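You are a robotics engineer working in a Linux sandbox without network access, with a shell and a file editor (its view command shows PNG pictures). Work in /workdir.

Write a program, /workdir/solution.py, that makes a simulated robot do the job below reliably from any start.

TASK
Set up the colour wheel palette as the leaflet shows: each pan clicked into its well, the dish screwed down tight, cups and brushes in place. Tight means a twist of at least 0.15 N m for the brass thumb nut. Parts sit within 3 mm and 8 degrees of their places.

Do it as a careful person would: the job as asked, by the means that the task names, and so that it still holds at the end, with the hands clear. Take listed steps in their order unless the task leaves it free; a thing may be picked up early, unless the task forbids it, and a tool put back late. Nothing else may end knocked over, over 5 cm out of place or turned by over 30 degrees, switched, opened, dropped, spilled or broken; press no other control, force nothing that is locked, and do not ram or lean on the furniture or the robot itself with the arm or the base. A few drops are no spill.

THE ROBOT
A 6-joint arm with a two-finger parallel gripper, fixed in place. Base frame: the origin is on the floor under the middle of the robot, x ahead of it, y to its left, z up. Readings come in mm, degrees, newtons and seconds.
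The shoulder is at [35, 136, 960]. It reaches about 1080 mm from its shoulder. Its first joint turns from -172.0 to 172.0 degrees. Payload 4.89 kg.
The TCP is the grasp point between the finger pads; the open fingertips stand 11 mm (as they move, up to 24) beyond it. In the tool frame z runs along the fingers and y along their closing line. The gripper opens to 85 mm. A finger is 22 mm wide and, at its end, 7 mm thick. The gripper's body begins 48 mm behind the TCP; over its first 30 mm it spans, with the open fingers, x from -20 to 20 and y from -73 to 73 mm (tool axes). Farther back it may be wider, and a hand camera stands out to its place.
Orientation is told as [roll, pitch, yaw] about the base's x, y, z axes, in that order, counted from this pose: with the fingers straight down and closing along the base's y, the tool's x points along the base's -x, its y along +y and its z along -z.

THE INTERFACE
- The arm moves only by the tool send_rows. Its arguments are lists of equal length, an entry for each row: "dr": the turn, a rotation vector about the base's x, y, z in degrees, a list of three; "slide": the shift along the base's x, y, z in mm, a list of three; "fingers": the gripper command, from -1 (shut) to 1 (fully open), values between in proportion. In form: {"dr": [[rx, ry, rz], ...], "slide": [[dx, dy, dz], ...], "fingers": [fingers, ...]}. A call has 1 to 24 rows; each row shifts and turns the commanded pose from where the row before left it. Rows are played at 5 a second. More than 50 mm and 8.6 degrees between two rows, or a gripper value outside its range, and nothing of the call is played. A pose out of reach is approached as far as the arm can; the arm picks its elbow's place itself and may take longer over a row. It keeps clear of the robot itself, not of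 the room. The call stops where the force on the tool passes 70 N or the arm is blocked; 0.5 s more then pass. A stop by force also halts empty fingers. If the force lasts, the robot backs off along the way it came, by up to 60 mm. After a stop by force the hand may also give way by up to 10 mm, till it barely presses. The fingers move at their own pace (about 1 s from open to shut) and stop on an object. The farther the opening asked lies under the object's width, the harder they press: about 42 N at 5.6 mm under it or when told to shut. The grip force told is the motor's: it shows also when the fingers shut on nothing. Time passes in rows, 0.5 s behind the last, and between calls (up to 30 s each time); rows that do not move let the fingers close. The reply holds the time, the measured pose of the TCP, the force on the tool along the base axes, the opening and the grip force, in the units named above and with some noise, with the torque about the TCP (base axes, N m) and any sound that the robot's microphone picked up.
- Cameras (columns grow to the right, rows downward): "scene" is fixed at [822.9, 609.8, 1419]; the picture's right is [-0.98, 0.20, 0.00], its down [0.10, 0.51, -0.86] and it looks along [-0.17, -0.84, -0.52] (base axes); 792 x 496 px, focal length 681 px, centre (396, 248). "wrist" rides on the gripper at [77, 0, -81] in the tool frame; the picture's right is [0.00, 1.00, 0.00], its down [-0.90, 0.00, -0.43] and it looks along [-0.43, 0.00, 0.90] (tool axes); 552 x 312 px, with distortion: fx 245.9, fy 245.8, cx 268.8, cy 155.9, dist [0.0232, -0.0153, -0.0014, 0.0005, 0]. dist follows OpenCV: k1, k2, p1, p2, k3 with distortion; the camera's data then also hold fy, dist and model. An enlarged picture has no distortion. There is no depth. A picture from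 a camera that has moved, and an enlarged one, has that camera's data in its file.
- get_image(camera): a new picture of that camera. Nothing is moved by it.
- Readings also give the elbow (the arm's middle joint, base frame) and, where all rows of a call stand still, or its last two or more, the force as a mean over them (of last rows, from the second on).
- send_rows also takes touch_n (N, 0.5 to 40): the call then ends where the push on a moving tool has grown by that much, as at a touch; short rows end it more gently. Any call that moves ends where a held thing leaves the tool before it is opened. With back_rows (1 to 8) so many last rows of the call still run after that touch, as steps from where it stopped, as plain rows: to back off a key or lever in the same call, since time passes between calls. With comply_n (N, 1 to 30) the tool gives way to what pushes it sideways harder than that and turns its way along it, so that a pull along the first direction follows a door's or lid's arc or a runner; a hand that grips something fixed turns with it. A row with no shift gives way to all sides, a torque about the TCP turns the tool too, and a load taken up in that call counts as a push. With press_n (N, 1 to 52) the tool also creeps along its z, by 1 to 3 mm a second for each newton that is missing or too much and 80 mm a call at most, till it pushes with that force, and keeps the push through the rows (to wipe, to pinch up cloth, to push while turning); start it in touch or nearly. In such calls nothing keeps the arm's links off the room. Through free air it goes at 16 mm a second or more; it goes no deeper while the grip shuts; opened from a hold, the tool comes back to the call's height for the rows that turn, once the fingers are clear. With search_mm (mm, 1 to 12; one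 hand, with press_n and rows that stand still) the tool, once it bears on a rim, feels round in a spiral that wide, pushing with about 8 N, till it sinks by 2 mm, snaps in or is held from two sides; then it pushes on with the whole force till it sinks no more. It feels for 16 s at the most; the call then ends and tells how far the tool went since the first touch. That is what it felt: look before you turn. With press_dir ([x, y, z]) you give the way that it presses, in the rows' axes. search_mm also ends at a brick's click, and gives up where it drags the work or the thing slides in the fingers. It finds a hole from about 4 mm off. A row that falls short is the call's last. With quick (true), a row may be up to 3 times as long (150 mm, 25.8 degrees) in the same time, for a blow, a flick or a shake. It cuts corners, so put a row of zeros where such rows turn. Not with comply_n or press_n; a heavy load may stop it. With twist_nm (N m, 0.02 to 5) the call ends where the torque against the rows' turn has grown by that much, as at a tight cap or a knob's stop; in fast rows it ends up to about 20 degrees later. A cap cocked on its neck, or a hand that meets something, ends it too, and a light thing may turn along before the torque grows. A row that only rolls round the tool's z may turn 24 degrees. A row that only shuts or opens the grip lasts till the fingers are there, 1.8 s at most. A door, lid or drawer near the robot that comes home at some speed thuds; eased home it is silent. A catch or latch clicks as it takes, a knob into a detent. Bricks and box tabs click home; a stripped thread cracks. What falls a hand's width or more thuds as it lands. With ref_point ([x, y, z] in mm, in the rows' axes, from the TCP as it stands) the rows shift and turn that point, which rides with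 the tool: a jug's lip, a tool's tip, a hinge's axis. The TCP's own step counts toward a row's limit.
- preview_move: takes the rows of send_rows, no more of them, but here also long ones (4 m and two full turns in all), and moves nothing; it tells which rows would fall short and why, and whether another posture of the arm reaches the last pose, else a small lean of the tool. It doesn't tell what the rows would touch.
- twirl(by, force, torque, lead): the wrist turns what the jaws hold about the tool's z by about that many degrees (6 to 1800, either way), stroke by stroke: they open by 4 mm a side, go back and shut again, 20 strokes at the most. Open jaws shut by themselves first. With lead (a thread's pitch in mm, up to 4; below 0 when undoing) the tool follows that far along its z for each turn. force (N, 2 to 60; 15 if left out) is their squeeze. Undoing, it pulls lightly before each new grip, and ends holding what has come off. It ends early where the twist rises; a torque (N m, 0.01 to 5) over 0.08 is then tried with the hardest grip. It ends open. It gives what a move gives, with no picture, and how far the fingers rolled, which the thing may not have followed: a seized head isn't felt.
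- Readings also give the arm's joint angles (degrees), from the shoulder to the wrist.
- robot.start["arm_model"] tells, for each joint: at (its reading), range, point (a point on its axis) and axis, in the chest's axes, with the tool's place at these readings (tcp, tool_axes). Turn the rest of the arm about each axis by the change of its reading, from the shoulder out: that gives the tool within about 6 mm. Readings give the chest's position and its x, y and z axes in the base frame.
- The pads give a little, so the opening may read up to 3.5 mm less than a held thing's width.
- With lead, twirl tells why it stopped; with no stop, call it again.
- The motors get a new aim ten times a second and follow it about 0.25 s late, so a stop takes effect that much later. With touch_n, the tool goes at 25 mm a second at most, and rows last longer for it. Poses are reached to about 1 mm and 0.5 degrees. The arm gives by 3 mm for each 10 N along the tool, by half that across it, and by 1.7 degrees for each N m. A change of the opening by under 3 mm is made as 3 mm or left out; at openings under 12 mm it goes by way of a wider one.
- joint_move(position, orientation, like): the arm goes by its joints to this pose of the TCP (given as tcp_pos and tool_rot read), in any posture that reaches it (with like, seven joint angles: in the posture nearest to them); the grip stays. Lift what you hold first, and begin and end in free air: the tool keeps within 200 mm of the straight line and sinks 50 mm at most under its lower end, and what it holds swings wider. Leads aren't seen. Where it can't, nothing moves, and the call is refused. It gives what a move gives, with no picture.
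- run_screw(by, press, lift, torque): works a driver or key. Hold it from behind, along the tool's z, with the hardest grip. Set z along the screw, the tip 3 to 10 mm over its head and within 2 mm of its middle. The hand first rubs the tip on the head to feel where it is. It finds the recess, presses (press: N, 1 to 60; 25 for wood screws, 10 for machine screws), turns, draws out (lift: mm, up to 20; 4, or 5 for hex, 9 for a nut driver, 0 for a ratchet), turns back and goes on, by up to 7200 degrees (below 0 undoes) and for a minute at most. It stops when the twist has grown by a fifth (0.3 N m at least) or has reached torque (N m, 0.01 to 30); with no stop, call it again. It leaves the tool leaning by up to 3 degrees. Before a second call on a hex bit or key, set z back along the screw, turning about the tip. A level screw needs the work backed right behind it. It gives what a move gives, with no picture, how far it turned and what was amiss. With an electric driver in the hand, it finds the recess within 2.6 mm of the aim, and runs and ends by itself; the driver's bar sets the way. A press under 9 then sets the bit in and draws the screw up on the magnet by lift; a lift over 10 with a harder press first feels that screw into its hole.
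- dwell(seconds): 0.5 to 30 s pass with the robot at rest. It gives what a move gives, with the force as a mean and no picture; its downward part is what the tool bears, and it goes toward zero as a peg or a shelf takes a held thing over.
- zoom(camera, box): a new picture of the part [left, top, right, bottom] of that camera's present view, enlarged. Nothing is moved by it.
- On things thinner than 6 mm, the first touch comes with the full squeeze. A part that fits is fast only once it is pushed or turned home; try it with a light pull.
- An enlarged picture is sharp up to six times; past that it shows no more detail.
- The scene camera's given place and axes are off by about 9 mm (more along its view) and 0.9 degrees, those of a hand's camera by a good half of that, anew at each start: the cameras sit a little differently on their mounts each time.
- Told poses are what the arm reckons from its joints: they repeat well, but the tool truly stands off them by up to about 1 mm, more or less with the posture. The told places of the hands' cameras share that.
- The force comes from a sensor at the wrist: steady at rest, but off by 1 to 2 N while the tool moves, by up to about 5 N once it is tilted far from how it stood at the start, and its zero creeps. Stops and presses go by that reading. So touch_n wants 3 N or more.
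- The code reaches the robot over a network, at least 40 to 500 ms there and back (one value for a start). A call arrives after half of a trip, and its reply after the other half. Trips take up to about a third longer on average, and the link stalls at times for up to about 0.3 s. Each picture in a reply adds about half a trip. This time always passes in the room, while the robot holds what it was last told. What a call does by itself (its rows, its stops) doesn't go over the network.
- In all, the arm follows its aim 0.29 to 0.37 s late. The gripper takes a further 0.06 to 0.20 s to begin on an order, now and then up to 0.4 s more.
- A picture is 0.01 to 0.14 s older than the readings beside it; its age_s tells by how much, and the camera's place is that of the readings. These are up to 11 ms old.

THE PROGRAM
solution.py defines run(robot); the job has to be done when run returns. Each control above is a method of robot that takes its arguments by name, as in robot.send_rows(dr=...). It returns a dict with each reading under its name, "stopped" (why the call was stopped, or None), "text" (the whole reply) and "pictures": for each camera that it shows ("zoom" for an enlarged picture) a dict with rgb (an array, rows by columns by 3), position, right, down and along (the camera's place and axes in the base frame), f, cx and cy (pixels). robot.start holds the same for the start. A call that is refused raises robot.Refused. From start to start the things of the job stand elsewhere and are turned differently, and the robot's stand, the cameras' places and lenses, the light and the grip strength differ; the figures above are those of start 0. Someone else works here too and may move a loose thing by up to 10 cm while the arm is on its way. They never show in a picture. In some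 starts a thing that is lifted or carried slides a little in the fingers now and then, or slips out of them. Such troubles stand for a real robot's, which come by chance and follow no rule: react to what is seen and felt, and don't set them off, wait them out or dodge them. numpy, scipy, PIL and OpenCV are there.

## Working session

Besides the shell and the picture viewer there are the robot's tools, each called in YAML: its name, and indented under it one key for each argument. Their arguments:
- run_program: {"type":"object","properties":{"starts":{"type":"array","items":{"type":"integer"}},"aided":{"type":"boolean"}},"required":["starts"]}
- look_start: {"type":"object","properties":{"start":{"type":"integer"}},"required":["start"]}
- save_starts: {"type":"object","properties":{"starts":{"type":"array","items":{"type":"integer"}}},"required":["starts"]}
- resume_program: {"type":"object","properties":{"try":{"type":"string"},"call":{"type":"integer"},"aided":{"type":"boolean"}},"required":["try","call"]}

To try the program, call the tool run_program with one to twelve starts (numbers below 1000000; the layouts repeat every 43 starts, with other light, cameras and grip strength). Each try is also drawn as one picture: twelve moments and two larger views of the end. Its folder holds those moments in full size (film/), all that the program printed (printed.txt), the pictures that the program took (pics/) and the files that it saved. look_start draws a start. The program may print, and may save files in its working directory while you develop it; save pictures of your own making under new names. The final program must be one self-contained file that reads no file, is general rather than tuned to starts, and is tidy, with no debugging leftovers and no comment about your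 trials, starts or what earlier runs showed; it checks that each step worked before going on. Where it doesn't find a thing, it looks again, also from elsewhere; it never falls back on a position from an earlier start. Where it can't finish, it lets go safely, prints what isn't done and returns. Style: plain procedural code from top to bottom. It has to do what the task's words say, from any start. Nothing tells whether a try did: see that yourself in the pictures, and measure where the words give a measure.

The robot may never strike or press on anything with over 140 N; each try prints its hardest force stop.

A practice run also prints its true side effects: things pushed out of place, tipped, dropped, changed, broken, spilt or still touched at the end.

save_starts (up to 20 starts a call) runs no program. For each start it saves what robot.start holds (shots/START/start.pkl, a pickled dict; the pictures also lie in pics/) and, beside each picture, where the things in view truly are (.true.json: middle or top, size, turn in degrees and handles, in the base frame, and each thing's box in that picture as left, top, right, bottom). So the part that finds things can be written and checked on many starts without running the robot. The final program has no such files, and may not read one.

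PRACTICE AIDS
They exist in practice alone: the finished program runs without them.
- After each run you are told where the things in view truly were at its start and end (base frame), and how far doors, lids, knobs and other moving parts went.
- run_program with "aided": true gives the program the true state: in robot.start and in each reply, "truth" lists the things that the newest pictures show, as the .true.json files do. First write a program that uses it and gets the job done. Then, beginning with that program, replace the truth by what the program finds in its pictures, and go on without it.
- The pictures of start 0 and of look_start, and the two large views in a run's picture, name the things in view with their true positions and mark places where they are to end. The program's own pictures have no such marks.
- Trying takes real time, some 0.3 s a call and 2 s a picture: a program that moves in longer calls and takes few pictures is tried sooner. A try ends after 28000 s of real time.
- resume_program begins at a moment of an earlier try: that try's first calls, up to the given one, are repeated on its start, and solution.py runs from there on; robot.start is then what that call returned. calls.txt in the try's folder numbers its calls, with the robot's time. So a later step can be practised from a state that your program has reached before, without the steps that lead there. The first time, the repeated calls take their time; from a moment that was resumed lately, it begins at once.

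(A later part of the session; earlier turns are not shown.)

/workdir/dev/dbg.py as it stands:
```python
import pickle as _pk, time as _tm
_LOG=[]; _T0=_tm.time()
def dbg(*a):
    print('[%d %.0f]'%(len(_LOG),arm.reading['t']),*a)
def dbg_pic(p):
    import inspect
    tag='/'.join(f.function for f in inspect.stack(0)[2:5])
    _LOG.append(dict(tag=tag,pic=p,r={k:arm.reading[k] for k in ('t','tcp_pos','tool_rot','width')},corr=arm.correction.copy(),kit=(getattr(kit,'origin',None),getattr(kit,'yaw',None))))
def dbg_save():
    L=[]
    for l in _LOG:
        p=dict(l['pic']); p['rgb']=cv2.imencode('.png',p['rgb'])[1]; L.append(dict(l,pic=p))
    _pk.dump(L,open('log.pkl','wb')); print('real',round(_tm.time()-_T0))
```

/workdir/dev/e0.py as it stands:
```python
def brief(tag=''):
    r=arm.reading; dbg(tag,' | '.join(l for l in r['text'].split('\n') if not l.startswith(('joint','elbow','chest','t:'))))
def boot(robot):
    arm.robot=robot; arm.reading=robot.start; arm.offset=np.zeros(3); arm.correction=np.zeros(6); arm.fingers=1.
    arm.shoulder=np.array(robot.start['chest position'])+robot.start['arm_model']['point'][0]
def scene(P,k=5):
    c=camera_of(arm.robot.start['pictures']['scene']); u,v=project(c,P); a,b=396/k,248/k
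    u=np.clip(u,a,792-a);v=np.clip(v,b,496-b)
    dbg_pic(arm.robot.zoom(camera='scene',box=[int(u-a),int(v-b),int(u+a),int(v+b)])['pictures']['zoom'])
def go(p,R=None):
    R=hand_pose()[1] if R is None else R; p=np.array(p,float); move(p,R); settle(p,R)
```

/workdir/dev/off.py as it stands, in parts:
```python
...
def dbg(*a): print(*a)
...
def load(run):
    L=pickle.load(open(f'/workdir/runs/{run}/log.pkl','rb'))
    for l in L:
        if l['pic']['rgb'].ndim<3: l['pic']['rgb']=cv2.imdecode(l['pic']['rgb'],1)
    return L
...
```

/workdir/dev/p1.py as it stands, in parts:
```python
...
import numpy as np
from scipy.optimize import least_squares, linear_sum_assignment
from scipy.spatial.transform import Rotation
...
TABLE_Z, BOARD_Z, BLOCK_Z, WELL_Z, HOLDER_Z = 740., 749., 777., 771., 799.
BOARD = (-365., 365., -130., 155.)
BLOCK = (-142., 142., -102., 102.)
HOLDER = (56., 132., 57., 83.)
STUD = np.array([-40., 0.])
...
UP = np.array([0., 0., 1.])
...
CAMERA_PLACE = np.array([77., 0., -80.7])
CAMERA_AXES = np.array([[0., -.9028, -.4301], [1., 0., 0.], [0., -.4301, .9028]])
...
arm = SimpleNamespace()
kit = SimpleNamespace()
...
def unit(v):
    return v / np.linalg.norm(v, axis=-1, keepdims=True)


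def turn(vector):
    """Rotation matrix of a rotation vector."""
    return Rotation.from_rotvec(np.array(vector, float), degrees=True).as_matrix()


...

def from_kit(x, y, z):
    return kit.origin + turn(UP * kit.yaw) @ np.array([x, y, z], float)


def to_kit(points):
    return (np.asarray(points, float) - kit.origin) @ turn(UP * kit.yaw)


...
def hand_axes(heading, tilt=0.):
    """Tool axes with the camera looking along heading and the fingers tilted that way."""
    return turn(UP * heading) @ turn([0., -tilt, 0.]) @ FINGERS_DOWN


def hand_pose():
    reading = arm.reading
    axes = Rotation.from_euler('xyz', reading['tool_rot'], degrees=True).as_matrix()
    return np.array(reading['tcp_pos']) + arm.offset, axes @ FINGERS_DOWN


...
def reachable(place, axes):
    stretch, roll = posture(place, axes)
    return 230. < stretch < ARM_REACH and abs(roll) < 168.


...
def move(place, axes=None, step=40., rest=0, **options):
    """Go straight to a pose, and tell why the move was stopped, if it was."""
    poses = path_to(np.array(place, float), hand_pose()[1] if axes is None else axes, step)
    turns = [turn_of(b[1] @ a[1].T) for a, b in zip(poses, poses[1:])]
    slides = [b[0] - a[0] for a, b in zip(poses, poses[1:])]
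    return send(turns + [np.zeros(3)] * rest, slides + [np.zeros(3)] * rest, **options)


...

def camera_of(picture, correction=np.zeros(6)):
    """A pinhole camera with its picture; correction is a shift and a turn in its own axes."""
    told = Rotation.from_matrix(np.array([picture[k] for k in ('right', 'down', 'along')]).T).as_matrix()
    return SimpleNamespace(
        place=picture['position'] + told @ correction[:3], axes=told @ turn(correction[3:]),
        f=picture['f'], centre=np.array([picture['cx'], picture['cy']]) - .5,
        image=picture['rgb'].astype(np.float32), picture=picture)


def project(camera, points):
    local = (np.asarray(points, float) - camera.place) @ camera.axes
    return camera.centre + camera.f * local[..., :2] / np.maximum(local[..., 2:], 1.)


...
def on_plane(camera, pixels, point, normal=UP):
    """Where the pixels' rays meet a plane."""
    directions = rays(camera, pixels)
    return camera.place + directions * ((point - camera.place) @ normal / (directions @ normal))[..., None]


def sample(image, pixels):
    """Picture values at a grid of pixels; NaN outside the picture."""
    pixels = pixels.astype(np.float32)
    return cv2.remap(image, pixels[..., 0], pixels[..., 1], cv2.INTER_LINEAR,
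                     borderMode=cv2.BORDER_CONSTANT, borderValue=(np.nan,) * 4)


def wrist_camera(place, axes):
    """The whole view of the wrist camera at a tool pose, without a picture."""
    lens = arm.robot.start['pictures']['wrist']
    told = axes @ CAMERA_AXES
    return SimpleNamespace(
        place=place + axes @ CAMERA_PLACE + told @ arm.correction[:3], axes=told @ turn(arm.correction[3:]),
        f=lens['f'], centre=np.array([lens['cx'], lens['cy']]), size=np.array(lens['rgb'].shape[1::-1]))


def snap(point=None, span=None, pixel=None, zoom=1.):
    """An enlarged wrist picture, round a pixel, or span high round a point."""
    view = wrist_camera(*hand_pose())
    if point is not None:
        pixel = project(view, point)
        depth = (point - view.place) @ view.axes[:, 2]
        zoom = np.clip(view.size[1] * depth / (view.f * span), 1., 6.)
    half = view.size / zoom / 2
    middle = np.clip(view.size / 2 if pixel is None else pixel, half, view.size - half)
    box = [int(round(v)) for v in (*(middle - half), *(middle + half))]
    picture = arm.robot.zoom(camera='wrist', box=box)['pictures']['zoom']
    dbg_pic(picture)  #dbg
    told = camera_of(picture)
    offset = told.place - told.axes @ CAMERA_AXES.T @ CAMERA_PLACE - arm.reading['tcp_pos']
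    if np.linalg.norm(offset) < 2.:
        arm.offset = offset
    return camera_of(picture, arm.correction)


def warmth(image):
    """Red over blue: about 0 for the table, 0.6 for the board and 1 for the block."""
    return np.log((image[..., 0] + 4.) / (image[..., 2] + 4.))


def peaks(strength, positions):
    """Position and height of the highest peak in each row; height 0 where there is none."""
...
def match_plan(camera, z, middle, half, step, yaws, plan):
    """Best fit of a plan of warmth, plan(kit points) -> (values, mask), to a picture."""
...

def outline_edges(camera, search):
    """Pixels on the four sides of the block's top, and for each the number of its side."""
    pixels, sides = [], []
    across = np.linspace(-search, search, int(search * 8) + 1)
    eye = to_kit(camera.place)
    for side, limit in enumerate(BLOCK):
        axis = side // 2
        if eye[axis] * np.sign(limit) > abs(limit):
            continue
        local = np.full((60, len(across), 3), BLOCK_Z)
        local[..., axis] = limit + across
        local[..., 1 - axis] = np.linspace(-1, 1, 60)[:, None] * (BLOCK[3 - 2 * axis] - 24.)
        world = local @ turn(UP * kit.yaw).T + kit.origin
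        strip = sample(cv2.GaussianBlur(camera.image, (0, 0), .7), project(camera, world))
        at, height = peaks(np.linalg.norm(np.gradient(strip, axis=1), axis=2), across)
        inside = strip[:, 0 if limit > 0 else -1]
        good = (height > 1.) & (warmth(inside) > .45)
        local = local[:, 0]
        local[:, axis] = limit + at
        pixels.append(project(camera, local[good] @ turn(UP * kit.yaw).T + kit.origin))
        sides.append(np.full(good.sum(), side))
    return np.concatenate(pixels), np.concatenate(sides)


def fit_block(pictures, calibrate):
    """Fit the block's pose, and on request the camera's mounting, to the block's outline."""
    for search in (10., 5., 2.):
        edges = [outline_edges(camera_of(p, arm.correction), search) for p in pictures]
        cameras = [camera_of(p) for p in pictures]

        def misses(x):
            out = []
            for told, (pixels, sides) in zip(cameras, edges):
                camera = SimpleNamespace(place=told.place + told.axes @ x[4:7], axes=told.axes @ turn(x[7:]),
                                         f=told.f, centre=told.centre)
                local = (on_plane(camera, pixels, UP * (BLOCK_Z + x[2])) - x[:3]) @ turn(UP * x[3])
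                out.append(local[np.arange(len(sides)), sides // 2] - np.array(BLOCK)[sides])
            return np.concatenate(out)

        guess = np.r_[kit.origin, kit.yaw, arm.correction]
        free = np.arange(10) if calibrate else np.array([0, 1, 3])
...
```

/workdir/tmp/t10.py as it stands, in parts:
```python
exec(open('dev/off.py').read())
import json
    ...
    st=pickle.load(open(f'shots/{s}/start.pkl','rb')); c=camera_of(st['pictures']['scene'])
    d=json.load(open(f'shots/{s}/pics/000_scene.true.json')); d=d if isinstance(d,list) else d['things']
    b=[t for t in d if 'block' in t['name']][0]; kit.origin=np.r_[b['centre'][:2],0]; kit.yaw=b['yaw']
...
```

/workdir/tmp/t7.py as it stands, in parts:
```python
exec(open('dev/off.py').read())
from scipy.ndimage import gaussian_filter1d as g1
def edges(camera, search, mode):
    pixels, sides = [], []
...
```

View /workdir/tmp/a.png

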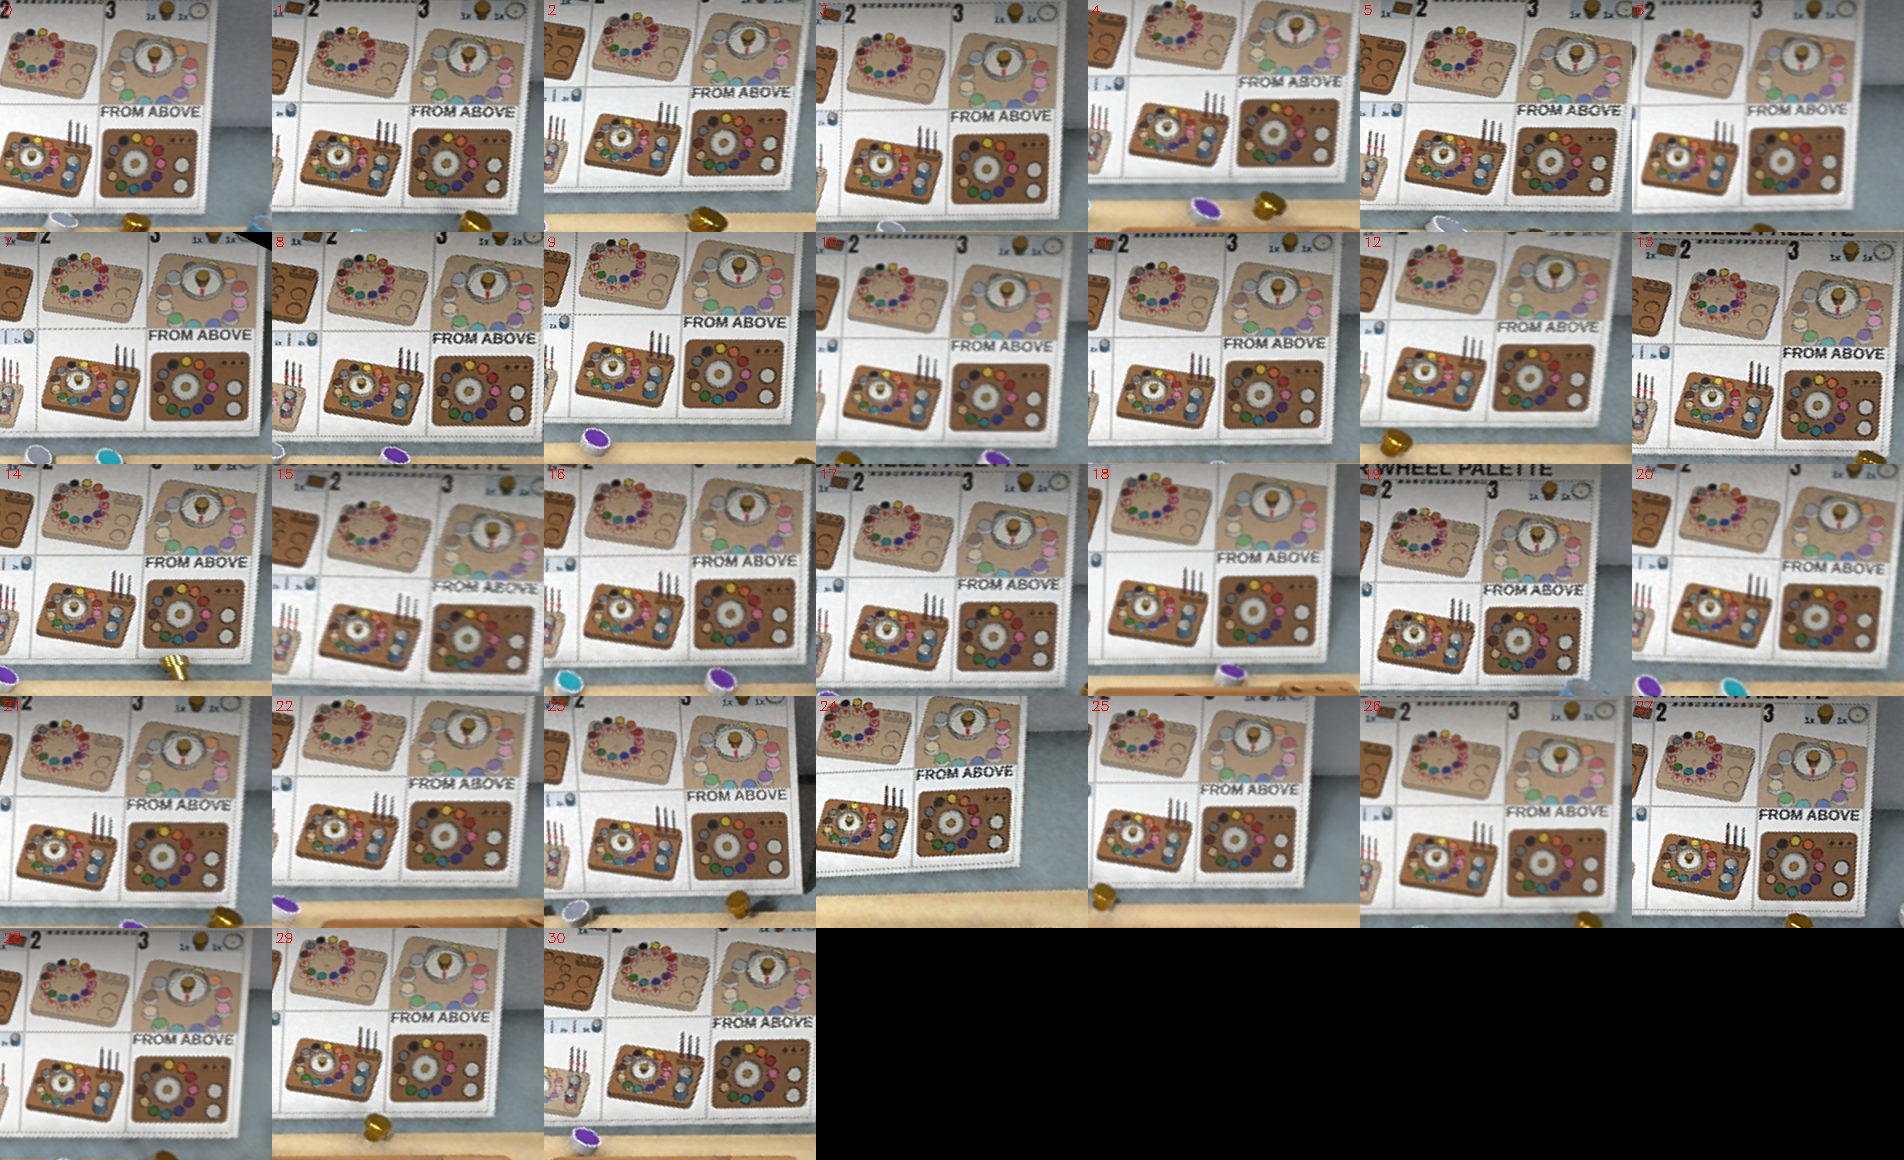

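```bash
cd /workdir; python3 - <<'E'
s=open('dev/p1.py').read()
s=s.replace("BOARD = (-365., 365., -130., 155.)","BOARD = (-369., 369., -130., 155.)").replace("HOLDER = (56., 132., 57., 83.)","HOLDER = (55., 133., 57., 83.)")
s=s.replace("from scipy.optimize import","from scipy.ndimage import gaussian_filter1d\nfrom scipy.optimize import")
a=s.index("def outline_edges"); 
s=s[:a]+'''def outline_edges(camera, search):
    """Pixels on the four sides of the block's top, and for each the number of its side."""
    pixels, sides = [np.zeros((0, 2))], [np.zeros(0, int)]
    across = np.arange(-search - 3., search + 3.01, .25)
    eye = to_kit(camera.place)
    for side, limit in enumerate(BLOCK):
        axis = side // 2
        if eye[axis] * np.sign(limit) > abs(limit):
            continue
        local = np.full((300, len(across), 3), BLOCK_Z)
        local[..., axis] = limit + across
        local[..., 1 - axis] = np.linspace(-1, 1, 300)[:, None] * (BLOCK[3 - 2 * axis] - 24.)
        strip = sample(camera.image, project(camera, from_kit(local))).reshape(30, 10, -1, 3).mean(1) + 1.
        slope = gaussian_filter1d(strip, 2, axis=1, order=1)
        shading = (slope * unit(strip)).sum(2, keepdims=True) * unit(strip)
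        at, height = peaks(np.linalg.norm(slope - .75 * shading, axis=2)[:, 12:-12], across[12:-12])
        good = (height > .25) & (warmth(strip[:, 0 if limit > 0 else -1]) > .45)
        local = local[:, 0].reshape(30, 10, 3).mean(1)
        local[:, axis] = limit + at
        pixels.append(project(camera, from_kit(local[good])))
        sides.append(np.full(good.sum(), side))
    return np.concatenate(pixels), np.concatenate(sides)


def fit_block(pictures, calibrate=False, searches=(10., 5., 2.)):
    """Fit the block's pose, and on request the camera's mounting, to the block's outline."""
    cameras = [camera_of(p) for p in pictures]
    free = [0, 1, 3, 4, 5, 6, 7, 8, 9] if calibrate else [0, 1, 3]
    state = np.r_[kit.origin, kit.yaw, arm.correction]
    before = state.copy()

    def misses(values):
        state[free] = values
        out = []
        for told, (pixels, sides) in zip(cameras, edges):
            local = (on_plane(corrected(told, state[4:]), pixels, UP * BLOCK_Z) - state[:3]) @ turn(UP * state[3])
            out.append(local[np.arange(len(sides)), sides // 2] - np.array(BLOCK)[sides])
        return np.concatenate(out)

    for search in searches:
        edges = [outline_edges(corrected(c, arm.correction), search) for c in cameras]
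        sides = np.concatenate([s for _, s in edges])
        if len(sides) < 20:
            close = np.zeros(len(sides), bool)
            break
        fit = least_squares(misses, state[free], loss='cauchy', f_scale=search / 8.)
        close = abs(misses(fit.x)) < .6
        kit.origin, kit.yaw, arm.correction = state[:3].copy(), state[3], state[4:].copy()
    dbg('block', state.round(2), 'inl', close.sum(), len(close))  #dbg
    if close.sum() > .55 * len(close) and min((close & (sides // 2 == axis)).sum() for axis in (0, 1)) > 15:
        return True
    kit.origin, kit.yaw, arm.correction = before[:3], before[3], before[4:]
    return False
'''
s=s.replace('''def from_kit(x, y, z):
    return kit.origin + turn(UP * kit.yaw) @ np.array([x, y, z], float)
''','''def from_kit(points):
    return kit.origin + np.asarray(points, float) @ turn(UP * kit.yaw).T
''')
a=s.index("def camera_of"); b=s.index("def project")
s=s[:a]+'''def camera_of(picture):
    """The pinhole camera that a picture's data tell of, with that picture."""
    axes = Rotation.from_matrix(np.array([picture[k] for k in ('right', 'down', 'along')]).T).as_matrix()
    return SimpleNamespace(
        place=np.array(picture['position']), axes=axes, f=picture['f'], picture=picture,
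        centre=np.array([picture['cx'], picture['cy']]) - .5, image=picture['rgb'].astype(np.float32))


def corrected(camera, correction):
    """The camera after a shift and a turn in its own axes."""
    moved = dict(place=camera.place + camera.axes @ correction[:3], axes=camera.axes @ turn(correction[3:]))
    return SimpleNamespace(**{**vars(camera), **moved})


'''+s[b:]
s=s.replace('''    told = axes @ CAMERA_AXES
    return SimpleNamespace(
        place=place + axes @ CAMERA_PLACE + told @ arm.correction[:3], axes=told @ turn(arm.correction[3:]),
        f=lens['f'], centre=np.array([lens['cx'], lens['cy']]), size=np.array(lens['rgb'].shape[1::-1]))
''','''    told = SimpleNamespace(place=place + axes @ CAMERA_PLACE, axes=axes @ CAMERA_AXES, f=lens['f'],
                           centre=np.array([lens['cx'], lens['cy']]), size=np.array(lens['rgb'].shape[1::-1]))
    return corrected(told, arm.correction)
''')
s=s.replace("    return camera_of(picture, arm.correction)\n","    return corrected(told, arm.correction)\n")
open('dev/p1.py','w').write(s)
E
cat >> dev/off.py <<'E'
def cam(l,corr=None): return corrected(camera_of(l['pic']),l['corr'] if corr is None else corr)
E
cat > dev/e4.py <<'E'
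def run(robot):
    boot(robot)
    sc,kit.origin,kit.yaw=match_plan(camera_of(robot.start['pictures']['scene']),758.,[0,0],1500.,6.,range(-180,180,3),station_plan)
    p,R=hand_pose(); move([p[0],p[1],920.])
    def view(x,y,z,h,t):
        axes=hand_axes(kit.yaw+90+h,t); eye=from_kit([x,y,z])
        for k in range(30):
            p=eye-k*10*unit((eye-arm.shoulder)*[1,1,0])-axes@CAMERA_PLACE
            if reachable(p,axes): break
        move(p,axes,rest=3)
    def tiles(): return [snap(pixel=np.array([u,v]),zoom=1.7).picture for u,v in ((150,85),(402,85),(150,227),(402,227))]
    view(0,-70,1010,0,-15)
    c=snap()
    sc,kit.origin,kit.yaw=match_plan(c,BLOCK_Z,kit.origin,260.,2.5,kit.yaw+np.arange(-6,6.1,1.),block_plan)
    pics=tiles()
    for x,y,z,h,t in ((20,-80,930,0,0),(-110,-30,950,-80,0),(-60,60,960,-130,-5),(60,60,960,160,0),(110,-30,950,80,0)):
        view(x,y,z,h,t); pics+=tiles()
    print(fit_block(pics,True))
    for x,y in ((280,-220),(280,20),(0,40),(-280,20),(-280,-170),(-280,-340),(0,-320)):
        view(x,y,1000,0,0); tiles()
    dbg_save()
E
cat dev/p1.py dev/dbg.py dev/e0.py dev/e4.py > solution.py; cat > tmp/lay.py <<'E'
exec(open('dev/off.py').read())
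import json
for s in range(31):
    d=json.load(open(f'shots/{s}/pics/000_scene.true.json')); d=d if isinstance(d,list) else d['things']
    b=[t for t in d if 'block' in t['name']][0]; kit.origin=np.r_[b['centre'][:2],0]; kit.yaw=b['yaw']
    print(s,b['yaw'],to_kit([0,0,0]).round()[:2],[(t['name'].replace('round ','').replace(' pan',''),t['tilt'],*to_kit(t['centre']).round()[:2].tolist()) for t in d if 3<t['tilt']<89])
E
python3 tmp/lay.py
```

```text
0 -135.0 [ 240. -795.] [('pink', 32, -378.0, 40.0)]
1 -135.0 [ 190. -745.] [('mixing dish', 11, 380.0, 112.0), ('pink', 35, -376.0, 133.0)]
2 -135.0 [ 240. -745.] [('water cup', 13, 159.0, -152.0), ('red', 25, -264.0, 170.0)]
3 -135.0 [ 240. -695.] [('red', 27, -283.0, 170.0)]
4 -135.0 [ 240. -745.] [('red', 32, -255.0, 168.0)]
5 -135.0 [ 240. -695.] [('pink', 26, -245.0, 170.0)]
6 -135.0 [ 190. -795.] [('pink', 31, -377.0, 149.0), ('blue', 27, -33.0, -140.0)]
7 -90.0 [ 240. -595.] [('mixing dish', 12, 367.0, 167.0), ('beige', 26, -324.0, -140.0)]
8 -135.0 [ 190. -695.] [('mixing dish', 12, 282.0, 168.0), ('yellow', 27, -9.0, -139.0)]
9 -135.0 [ 340. -745.] [('red', 24, -381.0, 107.0)]
10 -90.0 [ 290. -645.] [('mixing dish', 11, 353.0, 170.0), ('red', 37, -376.0, 74.0)]
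11 -90.0 [ 290. -645.] [('mixing dish', 12, 377.0, 143.0)]
12 -135.0 [ 340. -695.] []
13 -135.0 [ 240. -795.] [('pink', 26, -380.0, 129.0)]
14 -135.0 [ 190. -745.] [('yellow', 26, -266.0, -140.0)]
15 -90.0 [ 190. -645.] [('red', 34, -377.0, 105.0), ('pink', 39, -376.0, -7.0), ('green', 25, -198.0, -141.0)]
16 -135.0 [ 240. -745.] [('red', 27, -356.0, 170.0), ('blue', 29, -333.0, -138.0)]
17 -135.0 [ 240. -745.] [('red', 26, -379.0, 71.0), ('blue', 32, -227.0, -138.0)]
18 -90.0 [ 222. -653.] []
19 -135.0 [ 240. -795.] [('mixing dish', 13, 360.0, 163.0), ('red', 28, -379.0, -10.0), ('pink', 35, -310.0, 165.0)]
20 -135.0 [ 190. -745.] [('red', 30, -378.0, 91.0)]
21 -135.0 [ 240. -695.] [('mixing dish', 13, 342.0, 163.0), ('red', 29, -256.0, 168.0), ('pink', 27, -380.0, 148.0)]
22 -90.0 [ 140. -645.] [('red', 30, -318.0, 168.0), ('pink', 31, -378.0, 29.0), ('beige', 27, -137.0, -139.0)]
23 -90.0 [ 290. -595.] [('mixing dish', 13, 311.0, 162.0), ('orange', 30, -129.0, -138.0), ('red', 27, -363.0, 170.0), ('green', 26, -258.0, -140.0)]
24 -90.0 [ 140. -595.] [('mixing dish', 12, 371.0, 161.0), ('yellow', 30, -114.0, -138.0), ('red', 27, -379.0, -44.0)]
25 -135.0 [ 140. -795.] [('pink', 32, -370.0, 168.0), ('blue', 28, -240.0, -139.0)]
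26 -135.0 [ 190. -745.] []
27 -135.0 [ 340. -795.] [('mixing dish', 13, 284.0, 162.0), ('red', 27, -379.0, -41.0), ('pink', 36, -376.0, 35.0)]
28 -90.0 [ 340. -595.] [('mixing dish', 11, 303.0, 170.0), ('red', 34, -377.0, 93.0), ('pink', 26, -288.0, 170.0)]
29 -135.0 [ 240. -745.] [('red', 26, -311.0, 170.0)]
30 -90.0 [ 290. -645.] [('yellow', 28, -281.0, -139.0), ('red', 37, -376.0, 63.0)]
```

run_program:
  starts: [14,23,2,4,22,29,12,25,15,24]

```text
start 14: the program ran to its end; ended at 56 s after 68 calls; force stops 0; side effects: none; picture: runs/011_start14/film.png
truly, at the start (base frame, mm): palette block middle [661.0, -393.0, 774.0], turned -135.0 degrees; mixing dish middle [542.0, -733.0, 759.0], turned -8.0 degrees; water cup middle [430.0, -381.0, 762.0], turned -35.0 degrees; water cup middle [537.0, -537.0, 771.0], turned -78.0 degrees; short red brush middle [400.0, -604.0, 767.0], turned -135.0 degrees; short blue brush middle [451.0, -548.0, 766.0], turned -135.0 degrees; short green brush middle [422.0, -572.0, 764.0], turned -135.0 degrees; round yellow pan middle [750.0, -106.0, 754.0], turned -50.0 degrees; round orange pan middle [688.0, -18.0, 748.0], turned 70.0 degrees; round red pan middle [916.0, -223.0, 757.0], turned -20.0 degrees; round pink pan middle [1034.0, -245.0, 757.0], turned 5.0 degrees; round purple pan middle [857.0, -413.0, 757.0], turned 176.0 degrees; round blue pan middle [840.0, -95.0, 757.0], turned -136.0 degrees; round teal pan middle [878.0, -340.0, 757.0], turned -103.0 degrees; round green pan middle [865.0, -248.0, 757.0], turned -86.0 degrees; round beige pan middle [902.0, -141.0, 757.0], turned -55.0 degrees
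truly, at the end (base frame, mm): palette block middle [661.0, -393.0, 774.0], turned -135.0 degrees; mixing dish middle [542.0, -733.0, 759.0], turned -8.0 degrees; water cup middle [430.0, -381.0, 762.0], turned -35.0 degrees; water cup middle [537.0, -537.0, 771.0], turned -78.0 degrees; short red brush middle [400.0, -604.0, 767.0], turned -135.0 degrees; short blue brush middle [451.0, -548.0, 766.0], turned -135.0 degrees; short green brush middle [422.0, -572.0, 764.0], turned -135.0 degrees; round yellow pan middle [750.0, -106.0, 754.0], turned -50.0 degrees; round orange pan middle [688.0, -18.0, 748.0], turned 70.0 degrees; round red pan middle [916.0, -223.0, 757.0], turned -20.0 degrees; round pink pan middle [1034.0, -245.0, 757.0], turned 5.0 degrees; round purple pan middle [857.0, -413.0, 757.0], turned 176.0 degrees; round blue pan middle [840.0, -95.0, 757.0], turned -136.0 degrees; round teal pan middle [878.0, -340.0, 757.0], turned -103.0 degrees; round green pan middle [865.0, -248.0, 757.0], turned -86.0 degrees; round beige pan middle [902.0, -141.0, 757.0], turned -55.0 degrees
[25 32] block [ 6.6017e+02 -3.7826e+02  0.0000e+00 -1.3325e+02 -3.9300e+00  2.9300e+00
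  2.8400e+00 -1.9000e-01  1.4100e+00 -9.2000e-01] inl 251 312
True
real 47

start 23: the program ran to its end; ended at 58 s after 68 calls; force stops 0; side effects: none; picture: runs/011_start23/film.png
truly, at the start (base frame, mm): palette block middle [595.0, 290.0, 774.0], turned -90.0 degrees; mixing dish middle [757.0, -21.0, 759.0], turned 142.0 degrees; water cup middle [520.0, 95.0, 771.0], turned -90.0 degrees; water cup middle [602.0, 80.0, 771.0], turned 9.0 degrees; short red brush middle [559.0, -44.0, 767.0], turned -90.0 degrees; short blue brush middle [556.0, 32.0, 766.0], turned -90.0 degrees; short green brush middle [553.0, -6.0, 764.0], turned -90.0 degrees; round yellow pan middle [418.0, 287.0, 748.0], turned 8.0 degrees; round orange pan middle [457.0, 419.0, 754.0], turned -99.0 degrees; round red pan middle [765.0, 653.0, 754.0], turned 31.0 degrees; round pink pan middle [742.0, 596.0, 757.0], turned -116.0 degrees; round purple pan middle [701.0, 481.0, 757.0], turned -90.0 degrees; round blue pan middle [641.0, 601.0, 757.0], turned 179.0 degrees; round teal pan middle [751.0, 419.0, 757.0], turned 156.0 degrees; round green pan middle [455.0, 548.0, 754.0], turned 83.0 degrees; round beige pan middle [553.0, 651.0, 757.0], turned -169.0 degrees
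truly, at the end (base frame, mm): palette block middle [595.0, 290.0, 774.0], turned -90.0 degrees; mixing dish middle [757.0, -21.0, 759.0], turned 142.0 degrees; water cup middle [520.0, 95.0, 771.0], turned -90.0 degrees; water cup middle [602.0, 80.0, 771.0], turned 9.0 degrees; short red brush middle [559.0, -44.0, 767.0], turned -90.0 degrees; short blue brush middle [556.0, 32.0, 766.0], turned -90.0 degrees; short green brush middle [553.0, -6.0, 764.0], turned -90.0 degrees; round yellow pan middle [418.0, 287.0, 748.0], turned 8.0 degrees; round orange pan middle [457.0, 419.0, 754.0], turned -99.0 degrees; round red pan middle [765.0, 653.0, 754.0], turned 31.0 degrees; round pink pan middle [742.0, 596.0, 757.0], turned -116.0 degrees; round purple pan middle [701.0, 481.0, 757.0], turned -90.0 degrees; round blue pan middle [641.0, 601.0, 757.0], turned 179.0 degrees; round teal pan middle [751.0, 419.0, 757.0], turned 156.0 degrees; round green pan middle [455.0, 548.0, 754.0], turned 83.0 degrees; round beige pan middle [553.0, 651.0, 757.0], turned -169.0 degrees
[25 33] block [ 5.9406e+02  2.9009e+02  0.0000e+00 -8.9960e+01 -2.7300e+00  1.2400e+00
 -3.5300e+00  3.0000e-02  2.5000e-01  3.2000e-01] inl 600 615
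True
real 42

start 2: the program ran to its end; ended at 61 s after 68 calls; force stops 0; side effects: none; picture: runs/011_start2/film.png
truly, at the start (base frame, mm): palette block middle [696.0, -357.0, 774.0], turned -135.0 degrees; mixing dish middle [546.0, -705.0, 759.0], turned 7.0 degrees; water cup middle [476.0, -362.0, 767.0], turned -25.0 degrees; water cup middle [562.0, -499.0, 771.0], turned -135.0 degrees; short red brush middle [435.0, -568.0, 767.0], turned -135.0 degrees; short blue brush middle [487.0, -512.0, 766.0], turned -135.0 degrees; short green brush middle [458.0, -537.0, 764.0], turned -135.0 degrees; round yellow pan middle [751.0, -149.0, 757.0], turned -12.0 degrees; round orange pan middle [705.0, -54.0, 748.0], turned -48.0 degrees; round red pan middle [1003.0, -291.0, 754.0], turned -117.0 degrees; round pink pan middle [958.0, -166.0, 757.0], turned -16.0 degrees; round purple pan middle [892.0, -359.0, 757.0], turned -109.0 degrees; round blue pan middle [788.0, -106.0, 757.0], turned 14.0 degrees; round teal pan middle [819.0, -209.0, 757.0], turned -135.0 degrees; round green pan middle [850.0, -60.0, 757.0], turned 150.0 degrees; round beige pan middle [566.0, -193.0, 748.0], turned 3.0 degrees
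truly, at the end (base frame, mm): palette block middle [696.0, -357.0, 774.0], turned -135.0 degrees; mixing dish middle [546.0, -705.0, 759.0], turned 7.0 degrees; water cup middle [476.0, -362.0, 767.0], turned -25.0 degrees; water cup middle [562.0, -499.0, 771.0], turned -135.0 degrees; short red brush middle [435.0, -568.0, 767.0], turned -135.0 degrees; short blue brush middle [487.0, -512.0, 766.0], turned -135.0 degrees; short green brush middle [458.0, -537.0, 764.0], turned -135.0 degrees; round yellow pan middle [751.0, -149.0, 757.0], turned -12.0 degrees; round orange pan middle [705.0, -54.0, 748.0], turned -48.0 degrees; round red pan middle [1003.0, -291.0, 754.0], turned -117.0 degrees; round pink pan middle [958.0, -166.0, 757.0], turned -16.0 degrees; round purple pan middle [892.0, -359.0, 757.0], turned -109.0 degrees; round blue pan middle [788.0, -106.0, 757.0], turned 14.0 degrees; round teal pan middle [819.0, -209.0, 757.0], turned -135.0 degrees; round green pan middle [850.0, -60.0, 757.0], turned 150.0 degrees; round beige pan middle [566.0, -193.0, 748.0], turned 3.0 degrees
[25 34] block [ 6.9665e+02 -3.5811e+02  0.0000e+00 -1.3507e+02 -3.4400e+00 -3.4000e-01
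  4.1200e+00  4.5000e-01 -4.1000e-01 -1.0000e-02] inl 534 610
True
real 46

start 4: the program ran to its end; ended at 54 s after 68 calls; force stops 0; side effects: none; picture: runs/011_start4/film.png
truly, at the start (base frame, mm): palette block middle [696.0, -357.0, 774.0], turned -135.0 degrees; mixing dish middle [543.0, -699.0, 759.0], turned 171.0 degrees; water cup middle [505.0, -442.0, 771.0], turned -135.0 degrees; water cup middle [604.0, -542.0, 771.0], turned -102.0 degrees; short red brush middle [435.0, -568.0, 767.0], turned -135.0 degrees; short blue brush middle [487.0, -512.0, 766.0], turned -135.0 degrees; short green brush middle [458.0, -537.0, 764.0], turned -135.0 degrees; round yellow pan middle [544.0, -302.0, 748.0], turned -94.0 degrees; round orange pan middle [546.0, -149.0, 748.0], turned -77.0 degrees; round red pan middle [995.0, -295.0, 754.0], turned -158.0 degrees; round pink pan middle [970.0, -229.0, 757.0], turned -14.0 degrees; round purple pan middle [796.0, -448.0, 757.0], turned -53.0 degrees; round blue pan middle [804.0, -115.0, 757.0], turned 153.0 degrees; round teal pan middle [910.0, -352.0, 757.0], turned 166.0 degrees; round green pan middle [986.0, -137.0, 757.0], turned 31.0 degrees; round beige pan middle [767.0, -145.0, 757.0], turned 46.0 degrees
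truly, at the end (base frame, mm): palette block middle [696.0, -357.0, 774.0], turned -135.0 degrees; mixing dish middle [543.0, -699.0, 759.0], turned 171.0 degrees; water cup middle [505.0, -442.0, 771.0], turned -135.0 degrees; water cup middle [604.0, -542.0, 771.0], turned -102.0 degrees; short red brush middle [435.0, -568.0, 767.0], turned -135.0 degrees; short blue brush middle [487.0, -512.0, 766.0], turned -135.0 degrees; short green brush middle [458.0, -537.0, 764.0], turned -135.0 degrees; round yellow pan middle [544.0, -302.0, 748.0], turned -94.0 degrees; round orange pan middle [546.0, -149.0, 748.0], turned -77.0 degrees; round red pan middle [995.0, -295.0, 754.0], turned -158.0 degrees; round pink pan middle [970.0, -229.0, 757.0], turned -14.0 degrees; round purple pan middle [796.0, -448.0, 757.0], turned -53.0 degrees; round blue pan middle [804.0, -115.0, 757.0], turned 153.0 degrees; round teal pan middle [910.0, -352.0, 757.0], turned 166.0 degrees; round green pan middle [986.0, -137.0, 757.0], turned 31.0 degrees; round beige pan middle [767.0, -145.0, 757.0], turned 46.0 degrees
[25 32] block [ 6.9707e+02 -3.5709e+02  0.0000e+00 -1.3497e+02  6.0200e+00  2.3900e+00
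 -1.3410e+01  4.5000e-01 -3.3000e-01  3.4000e-01] inl 694 701
True
real 41

start 22: the program ran to its end; ended at 55 s after 68 calls; force stops 0; side effects: none; picture: runs/011_start22/film.png
truly, at the start (base frame, mm): palette block middle [645.0, 140.0, 774.0], turned -90.0 degrees; mixing dish middle [757.0, -150.0, 759.0], turned -90.0 degrees; water cup middle [570.0, -55.0, 771.0], turned -90.0 degrees; water cup middle [650.0, -55.0, 771.0], turned -90.0 degrees; short red brush middle [610.0, -194.0, 767.0], turned -90.0 degrees; short blue brush middle [607.0, -118.0, 766.0], turned -90.0 degrees; short green brush middle [604.0, -156.0, 764.0], turned -90.0 degrees; round yellow pan middle [526.0, 328.0, 757.0], turned 43.0 degrees; round orange pan middle [408.0, 434.0, 748.0], turned -179.0 degrees; round red pan middle [813.0, 458.0, 754.0], turned -51.0 degrees; round pink pan middle [674.0, 518.0, 754.0], turned -163.0 degrees; round purple pan middle [783.0, 286.0, 757.0], turned -149.0 degrees; round blue pan middle [556.0, 392.0, 757.0], turned -72.0 degrees; round teal pan middle [627.0, 331.0, 757.0], turned -90.0 degrees; round green pan middle [689.0, 455.0, 757.0], turned -90.0 degrees; round beige pan middle [506.0, 277.0, 754.0], turned -83.0 degrees
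truly, at the end (base frame, mm): palette block middle [645.0, 140.0, 774.0], turned -90.0 degrees; mixing dish middle [757.0, -150.0, 759.0], turned -90.0 degrees; water cup middle [570.0, -55.0, 771.0], turned -90.0 degrees; water cup middle [650.0, -55.0, 771.0], turned -90.0 degrees; short red brush middle [610.0, -194.0, 767.0], turned -90.0 degrees; short blue brush middle [607.0, -118.0, 766.0], turned -90.0 degrees; short green brush middle [604.0, -156.0, 764.0], turned -90.0 degrees; round yellow pan middle [526.0, 328.0, 757.0], turned 43.0 degrees; round orange pan middle [408.0, 434.0, 748.0], turned -179.0 degrees; round red pan middle [813.0, 458.0, 754.0], turned -51.0 degrees; round pink pan middle [674.0, 518.0, 754.0], turned -163.0 degrees; round purple pan middle [783.0, 286.0, 757.0], turned -149.0 degrees; round blue pan middle [556.0, 392.0, 757.0], turned -72.0 degrees; round teal pan middle [627.0, 331.0, 757.0], turned -90.0 degrees; round green pan middle [689.0, 455.0, 757.0], turned -90.0 degrees; round beige pan middle [506.0, 277.0, 754.0], turned -83.0 degrees
[25 32] block [ 6.4401e+02  1.4069e+02  0.0000e+00 -8.9960e+01 -5.6800e+00 -2.4900e+00
  2.6200e+00 -5.2000e-01 -6.0000e-02 -2.3000e-01] inl 631 689
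True
real 45

start 29: the program ran to its end; ended at 84 s after 68 calls; force stops 0; side effects: none; picture: runs/011_start29/film.png
truly, at the start (base frame, mm): palette block middle [696.0, -357.0, 774.0], turned -135.0 degrees; mixing dish middle [571.0, -689.0, 759.0], turned -145.0 degrees; water cup middle [505.0, -442.0, 771.0], turned -135.0 degrees; water cup middle [562.0, -499.0, 771.0], turned -135.0 degrees; short red brush middle [435.0, -568.0, 767.0], turned -135.0 degrees; short blue brush middle [487.0, -512.0, 766.0], turned -135.0 degrees; short green brush middle [458.0, -537.0, 764.0], turned -135.0 degrees; round yellow pan middle [628.0, -161.0, 748.0], turned 23.0 degrees; round orange pan middle [779.0, -92.0, 757.0], turned -81.0 degrees; round red pan middle [1036.0, -257.0, 754.0], turned -116.0 degrees; round pink pan middle [950.0, -253.0, 757.0], turned -135.0 degrees; round purple pan middle [890.0, -295.0, 757.0], turned 122.0 degrees; round blue pan middle [764.0, -10.0, 748.0], turned 9.0 degrees; round teal pan middle [819.0, -209.0, 757.0], turned -135.0 degrees; round green pan middle [914.0, -179.0, 757.0], turned -149.0 degrees; round beige pan middle [920.0, -103.0, 757.0], turned -32.0 degrees
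truly, at the end (base frame, mm): palette block middle [696.0, -357.0, 774.0], turned -135.0 degrees; mixing dish middle [571.0, -689.0, 759.0], turned -145.0 degrees; water cup middle [505.0, -442.0, 771.0], turned -135.0 degrees; water cup middle [562.0, -499.0, 771.0], turned -135.0 degrees; short red brush middle [435.0, -568.0, 767.0], turned -135.0 degrees; short blue brush middle [487.0, -512.0, 766.0], turned -135.0 degrees; short green brush middle [458.0, -537.0, 764.0], turned -135.0 degrees; round yellow pan middle [628.0, -161.0, 748.0], turned 23.0 degrees; round orange pan middle [779.0, -92.0, 757.0], turned -81.0 degrees; round red pan middle [1036.0, -257.0, 754.0], turned -116.0 degrees; round pink pan middle [950.0, -253.0, 757.0], turned -135.0 degrees; round purple pan middle [890.0, -295.0, 757.0], turned 122.0 degrees; round blue pan middle [764.0, -10.0, 748.0], turned 9.0 degrees; round teal pan middle [819.0, -209.0, 757.0], turned -135.0 degrees; round green pan middle [914.0, -179.0, 757.0], turned -149.0 degrees; round beige pan middle [920.0, -103.0, 757.0], turned -32.0 degrees
[25 44] block [ 6.9747e+02 -3.5731e+02  0.0000e+00 -1.3506e+02  1.6000e-01 -4.3000e-01
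  4.2400e+00  1.9000e-01  5.6000e-01 -3.0000e-01] inl 604 668
True
real 51

start 12: the program ran to its end; ended at 53 s after 68 calls; force stops 0; side effects: none; picture: runs/011_start12/film.png
truly, at the start (base frame, mm): palette block middle [732.0, -251.0, 774.0], turned -135.0 degrees; mixing dish middle [640.0, -514.0, 759.0], turned -42.0 degrees; water cup middle [541.0, -336.0, 771.0], turned -135.0 degrees; water cup middle [598.0, -392.0, 771.0], turned -135.0 degrees; short red brush middle [471.0, -462.0, 767.0], turned -135.0 degrees; short blue brush middle [522.0, -406.0, 766.0], turned -135.0 degrees; short green brush middle [493.0, -431.0, 764.0], turned -135.0 degrees; round yellow pan middle [690.0, -21.0, 748.0], turned 86.0 degrees; round orange pan middle [741.0, 14.0, 748.0], turned -151.0 degrees; round red pan middle [1071.0, -98.0, 757.0], turned -11.0 degrees; round pink pan middle [1002.0, -173.0, 757.0], turned -131.0 degrees; round purple pan middle [974.0, -219.0, 757.0], turned -42.0 degrees; round blue pan middle [1014.0, -20.0, 757.0], turned 118.0 degrees; round teal pan middle [854.0, -103.0, 757.0], turned -135.0 degrees; round green pan middle [924.0, 70.0, 757.0], turned -68.0 degrees; round beige pan middle [974.0, 14.0, 757.0], turned 99.0 degrees
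truly, at the end (base frame, mm): palette block middle [732.0, -251.0, 774.0], turned -135.0 degrees; mixing dish middle [640.0, -514.0, 759.0], turned -42.0 degrees; water cup middle [541.0, -336.0, 771.0], turned -135.0 degrees; water cup middle [598.0, -392.0, 771.0], turned -135.0 degrees; short red brush middle [471.0, -462.0, 767.0], turned -135.0 degrees; short blue brush middle [522.0, -406.0, 766.0], turned -135.0 degrees; short green brush middle [493.0, -431.0, 764.0], turned -135.0 degrees; round yellow pan middle [690.0, -21.0, 748.0], turned 86.0 degrees; round orange pan middle [741.0, 14.0, 748.0], turned -151.0 degrees; round red pan middle [1071.0, -98.0, 757.0], turned -11.0 degrees; round pink pan middle [1002.0, -173.0, 757.0], turned -131.0 degrees; round purple pan middle [974.0, -219.0, 757.0], turned -42.0 degrees; round blue pan middle [1014.0, -20.0, 757.0], turned 118.0 degrees; round teal pan middle [854.0, -103.0, 757.0], turned -135.0 degrees; round green pan middle [924.0, 70.0, 757.0], turned -68.0 degrees; round beige pan middle [974.0, 14.0, 757.0], turned 99.0 degrees
[25 31] block [ 7.3182e+02 -2.5148e+02  0.0000e+00 -1.3506e+02  4.3000e+00  7.7900e+00
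 -1.8100e+00  7.0000e-02 -2.7000e-01 -8.0000e-02] inl 590 607
True
real 45

start 25: the program ran to its end; ended at 63 s after 68 calls; force stops 0; side effects: none; picture: runs/011_start25/film.png
truly, at the start (base frame, mm): palette block middle [661.0, -463.0, 774.0], turned -135.0 degrees; mixing dish middle [509.0, -788.0, 759.0], turned -109.0 degrees; water cup middle [470.0, -548.0, 771.0], turned -135.0 degrees; water cup middle [527.0, -605.0, 771.0], turned -135.0 degrees; short red brush middle [400.0, -674.0, 767.0], turned -135.0 degrees; short blue brush middle [451.0, -618.0, 766.0], turned -135.0 degrees; short green brush middle [422.0, -643.0, 764.0], turned -135.0 degrees; round yellow pan middle [503.0, -355.0, 748.0], turned 50.0 degrees; round orange pan middle [708.0, -41.0, 748.0], turned 35.0 degrees; round red pan middle [954.0, -251.0, 757.0], turned 9.0 degrees; round pink pan middle [1041.0, -320.0, 754.0], turned -92.0 degrees; round purple pan middle [891.0, -454.0, 757.0], turned -46.0 degrees; round blue pan middle [732.0, -195.0, 754.0], turned 159.0 degrees; round teal pan middle [783.0, -315.0, 757.0], turned -135.0 degrees; round green pan middle [916.0, -204.0, 757.0], turned -26.0 degrees; round beige pan middle [851.0, -313.0, 757.0], turned -121.0 degrees
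truly, at the end (base frame, mm): palette block middle [661.0, -463.0, 774.0], turned -135.0 degrees; mixing dish middle [509.0, -788.0, 759.0], turned -109.0 degrees; water cup middle [470.0, -548.0, 771.0], turned -135.0 degrees; water cup middle [527.0, -605.0, 771.0], turned -135.0 degrees; short red brush middle [400.0, -674.0, 767.0], turned -135.0 degrees; short blue brush middle [451.0, -618.0, 766.0], turned -135.0 degrees; short green brush middle [422.0, -643.0, 764.0], turned -135.0 degrees; round yellow pan middle [503.0, -355.0, 748.0], turned 50.0 degrees; round orange pan middle [708.0, -41.0, 748.0], turned 35.0 degrees; round red pan middle [954.0, -251.0, 757.0], turned 9.0 degrees; round pink pan middle [1041.0, -320.0, 754.0], turned -92.0 degrees; round purple pan middle [891.0, -454.0, 757.0], turned -46.0 degrees; round blue pan middle [732.0, -195.0, 754.0], turned 159.0 degrees; round teal pan middle [783.0, -315.0, 757.0], turned -135.0 degrees; round green pan middle [916.0, -204.0, 757.0], turned -26.0 degrees; round beige pan middle [851.0, -313.0, 757.0], turned -121.0 degrees
[25 35] block [ 6.6001e+02 -4.6343e+02  0.0000e+00 -1.3528e+02  9.6000e-01  1.6800e+00
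 -6.9900e+00 -4.4000e-01 -1.0000e-02 -5.0000e-02] inl 624 661
True
real 45

start 15: the program ran to its end; ended at 70 s after 68 calls; force stops 0; side effects: none; picture: runs/011_start15/film.png
truly, at the start (base frame, mm): palette block middle [645.0, 190.0, 774.0], turned -90.0 degrees; mixing dish middle [779.0, -128.0, 759.0], turned -31.0 degrees; water cup middle [570.0, -5.0, 771.0], turned -90.0 degrees; water cup middle [636.0, -27.0, 771.0], turned -179.0 degrees; short red brush middle [610.0, -144.0, 767.0], turned -90.0 degrees; short blue brush middle [607.0, -68.0, 766.0], turned -90.0 degrees; short green brush middle [604.0, -106.0, 764.0], turned -90.0 degrees; round yellow pan middle [391.0, 238.0, 748.0], turned 119.0 degrees; round orange pan middle [522.0, 514.0, 757.0], turned -1.0 degrees; round red pan middle [750.0, 567.0, 755.0], turned 102.0 degrees; round pink pan middle [638.0, 566.0, 755.0], turned 79.0 degrees; round purple pan middle [781.0, 310.0, 757.0], turned -72.0 degrees; round blue pan middle [657.0, 420.0, 757.0], turned 95.0 degrees; round teal pan middle [706.0, 379.0, 757.0], turned 100.0 degrees; round green pan middle [504.0, 388.0, 753.0], turned 7.0 degrees; round beige pan middle [413.0, 395.0, 748.0], turned -168.0 degrees
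truly, at the end (base frame, mm): palette block middle [645.0, 190.0, 774.0], turned -90.0 degrees; mixing dish middle [779.0, -128.0, 759.0], turned -31.0 degrees; water cup middle [570.0, -5.0, 771.0], turned -90.0 degrees; water cup middle [636.0, -27.0, 771.0], turned -179.0 degrees; short red brush middle [610.0, -144.0, 767.0], turned -90.0 degrees; short blue brush middle [607.0, -68.0, 766.0], turned -90.0 degrees; short green brush middle [604.0, -106.0, 764.0], turned -90.0 degrees; round yellow pan middle [391.0, 238.0, 748.0], turned 119.0 degrees; round orange pan middle [522.0, 514.0, 757.0], turned -1.0 degrees; round red pan middle [750.0, 567.0, 755.0], turned 102.0 degrees; round pink pan middle [638.0, 566.0, 755.0], turned 79.0 degrees; round purple pan middle [781.0, 310.0, 757.0], turned -72.0 degrees; round blue pan middle [657.0, 420.0, 757.0], turned 95.0 degrees; round teal pan middle [706.0, 379.0, 757.0], turned 100.0 degrees; round green pan middle [504.0, 388.0, 753.0], turned 7.0 degrees; round beige pan middle [413.0, 395.0, 748.0], turned -168.0 degrees
[25 37] block [ 6.4416e+02  1.9084e+02  0.0000e+00 -9.0100e+01  1.7200e+00  4.6600e+00
  3.6000e-01 -3.0000e-01  5.4000e-01  8.0000e-02] inl 585 595
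True
real 48

start 24: the program ran to its end; ended at 86 s after 68 calls; force stops 0; side effects: none; picture: runs/011_start24/film.png
truly, at the start (base frame, mm): palette block middle [595.0, 140.0, 774.0], turned -90.0 degrees; mixing dish middle [756.0, -231.0, 758.0], turned -74.0 degrees; water cup middle [520.0, -55.0, 771.0], turned -90.0 degrees; water cup middle [580.0, -53.0, 771.0], turned 92.0 degrees; short red brush middle [559.0, -194.0, 767.0], turned -90.0 degrees; short blue brush middle [556.0, -118.0, 766.0], turned -90.0 degrees; short green brush middle [553.0, -156.0, 764.0], turned -90.0 degrees; round yellow pan middle [457.0, 254.0, 754.0], turned -14.0 degrees; round orange pan middle [416.0, 495.0, 748.0], turned -22.0 degrees; round red pan middle [551.0, 519.0, 754.0], turned -136.0 degrees; round pink pan middle [748.0, 470.0, 757.0], turned 21.0 degrees; round purple pan middle [701.0, 331.0, 757.0], turned -90.0 degrees; round blue pan middle [559.0, 439.0, 757.0], turned -10.0 degrees; round teal pan middle [577.0, 331.0, 757.0], turned -90.0 degrees; round green pan middle [639.0, 455.0, 757.0], turned -90.0 degrees; round beige pan middle [400.0, 71.0, 748.0], turned 170.0 degrees
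truly, at the end (base frame, mm): palette block middle [595.0, 140.0, 774.0], turned -90.0 degrees; mixing dish middle [756.0, -231.0, 758.0], turned -74.0 degrees; water cup middle [520.0, -55.0, 771.0], turned -90.0 degrees; water cup middle [580.0, -53.0, 771.0], turned 92.0 degrees; short red brush middle [559.0, -194.0, 767.0], turned -90.0 degrees; short blue brush middle [556.0, -118.0, 766.0], turned -90.0 degrees; short green brush middle [553.0, -156.0, 764.0], turned -90.0 degrees; round yellow pan middle [457.0, 254.0, 754.0], turned -14.0 degrees; round orange pan middle [416.0, 495.0, 748.0], turned -22.0 degrees; round red pan middle [551.0, 519.0, 754.0], turned -136.0 degrees; round pink pan middle [748.0, 470.0, 757.0], turned 21.0 degrees; round purple pan middle [701.0, 331.0, 757.0], turned -90.0 degrees; round blue pan middle [559.0, 439.0, 757.0], turned -10.0 degrees; round teal pan middle [577.0, 331.0, 757.0], turned -90.0 degrees; round green pan middle [639.0, 455.0, 757.0], turned -90.0 degrees; round beige pan middle [400.0, 71.0, 748.0], turned 170.0 degrees
[25 44] block [ 5.9509e+02  1.4096e+02  0.0000e+00 -9.0160e+01 -1.4700e+00 -1.3100e+00
 -1.1000e-01  2.0000e-01  1.3000e-01  2.6000e-01] inl 636 701
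True
real 52
```

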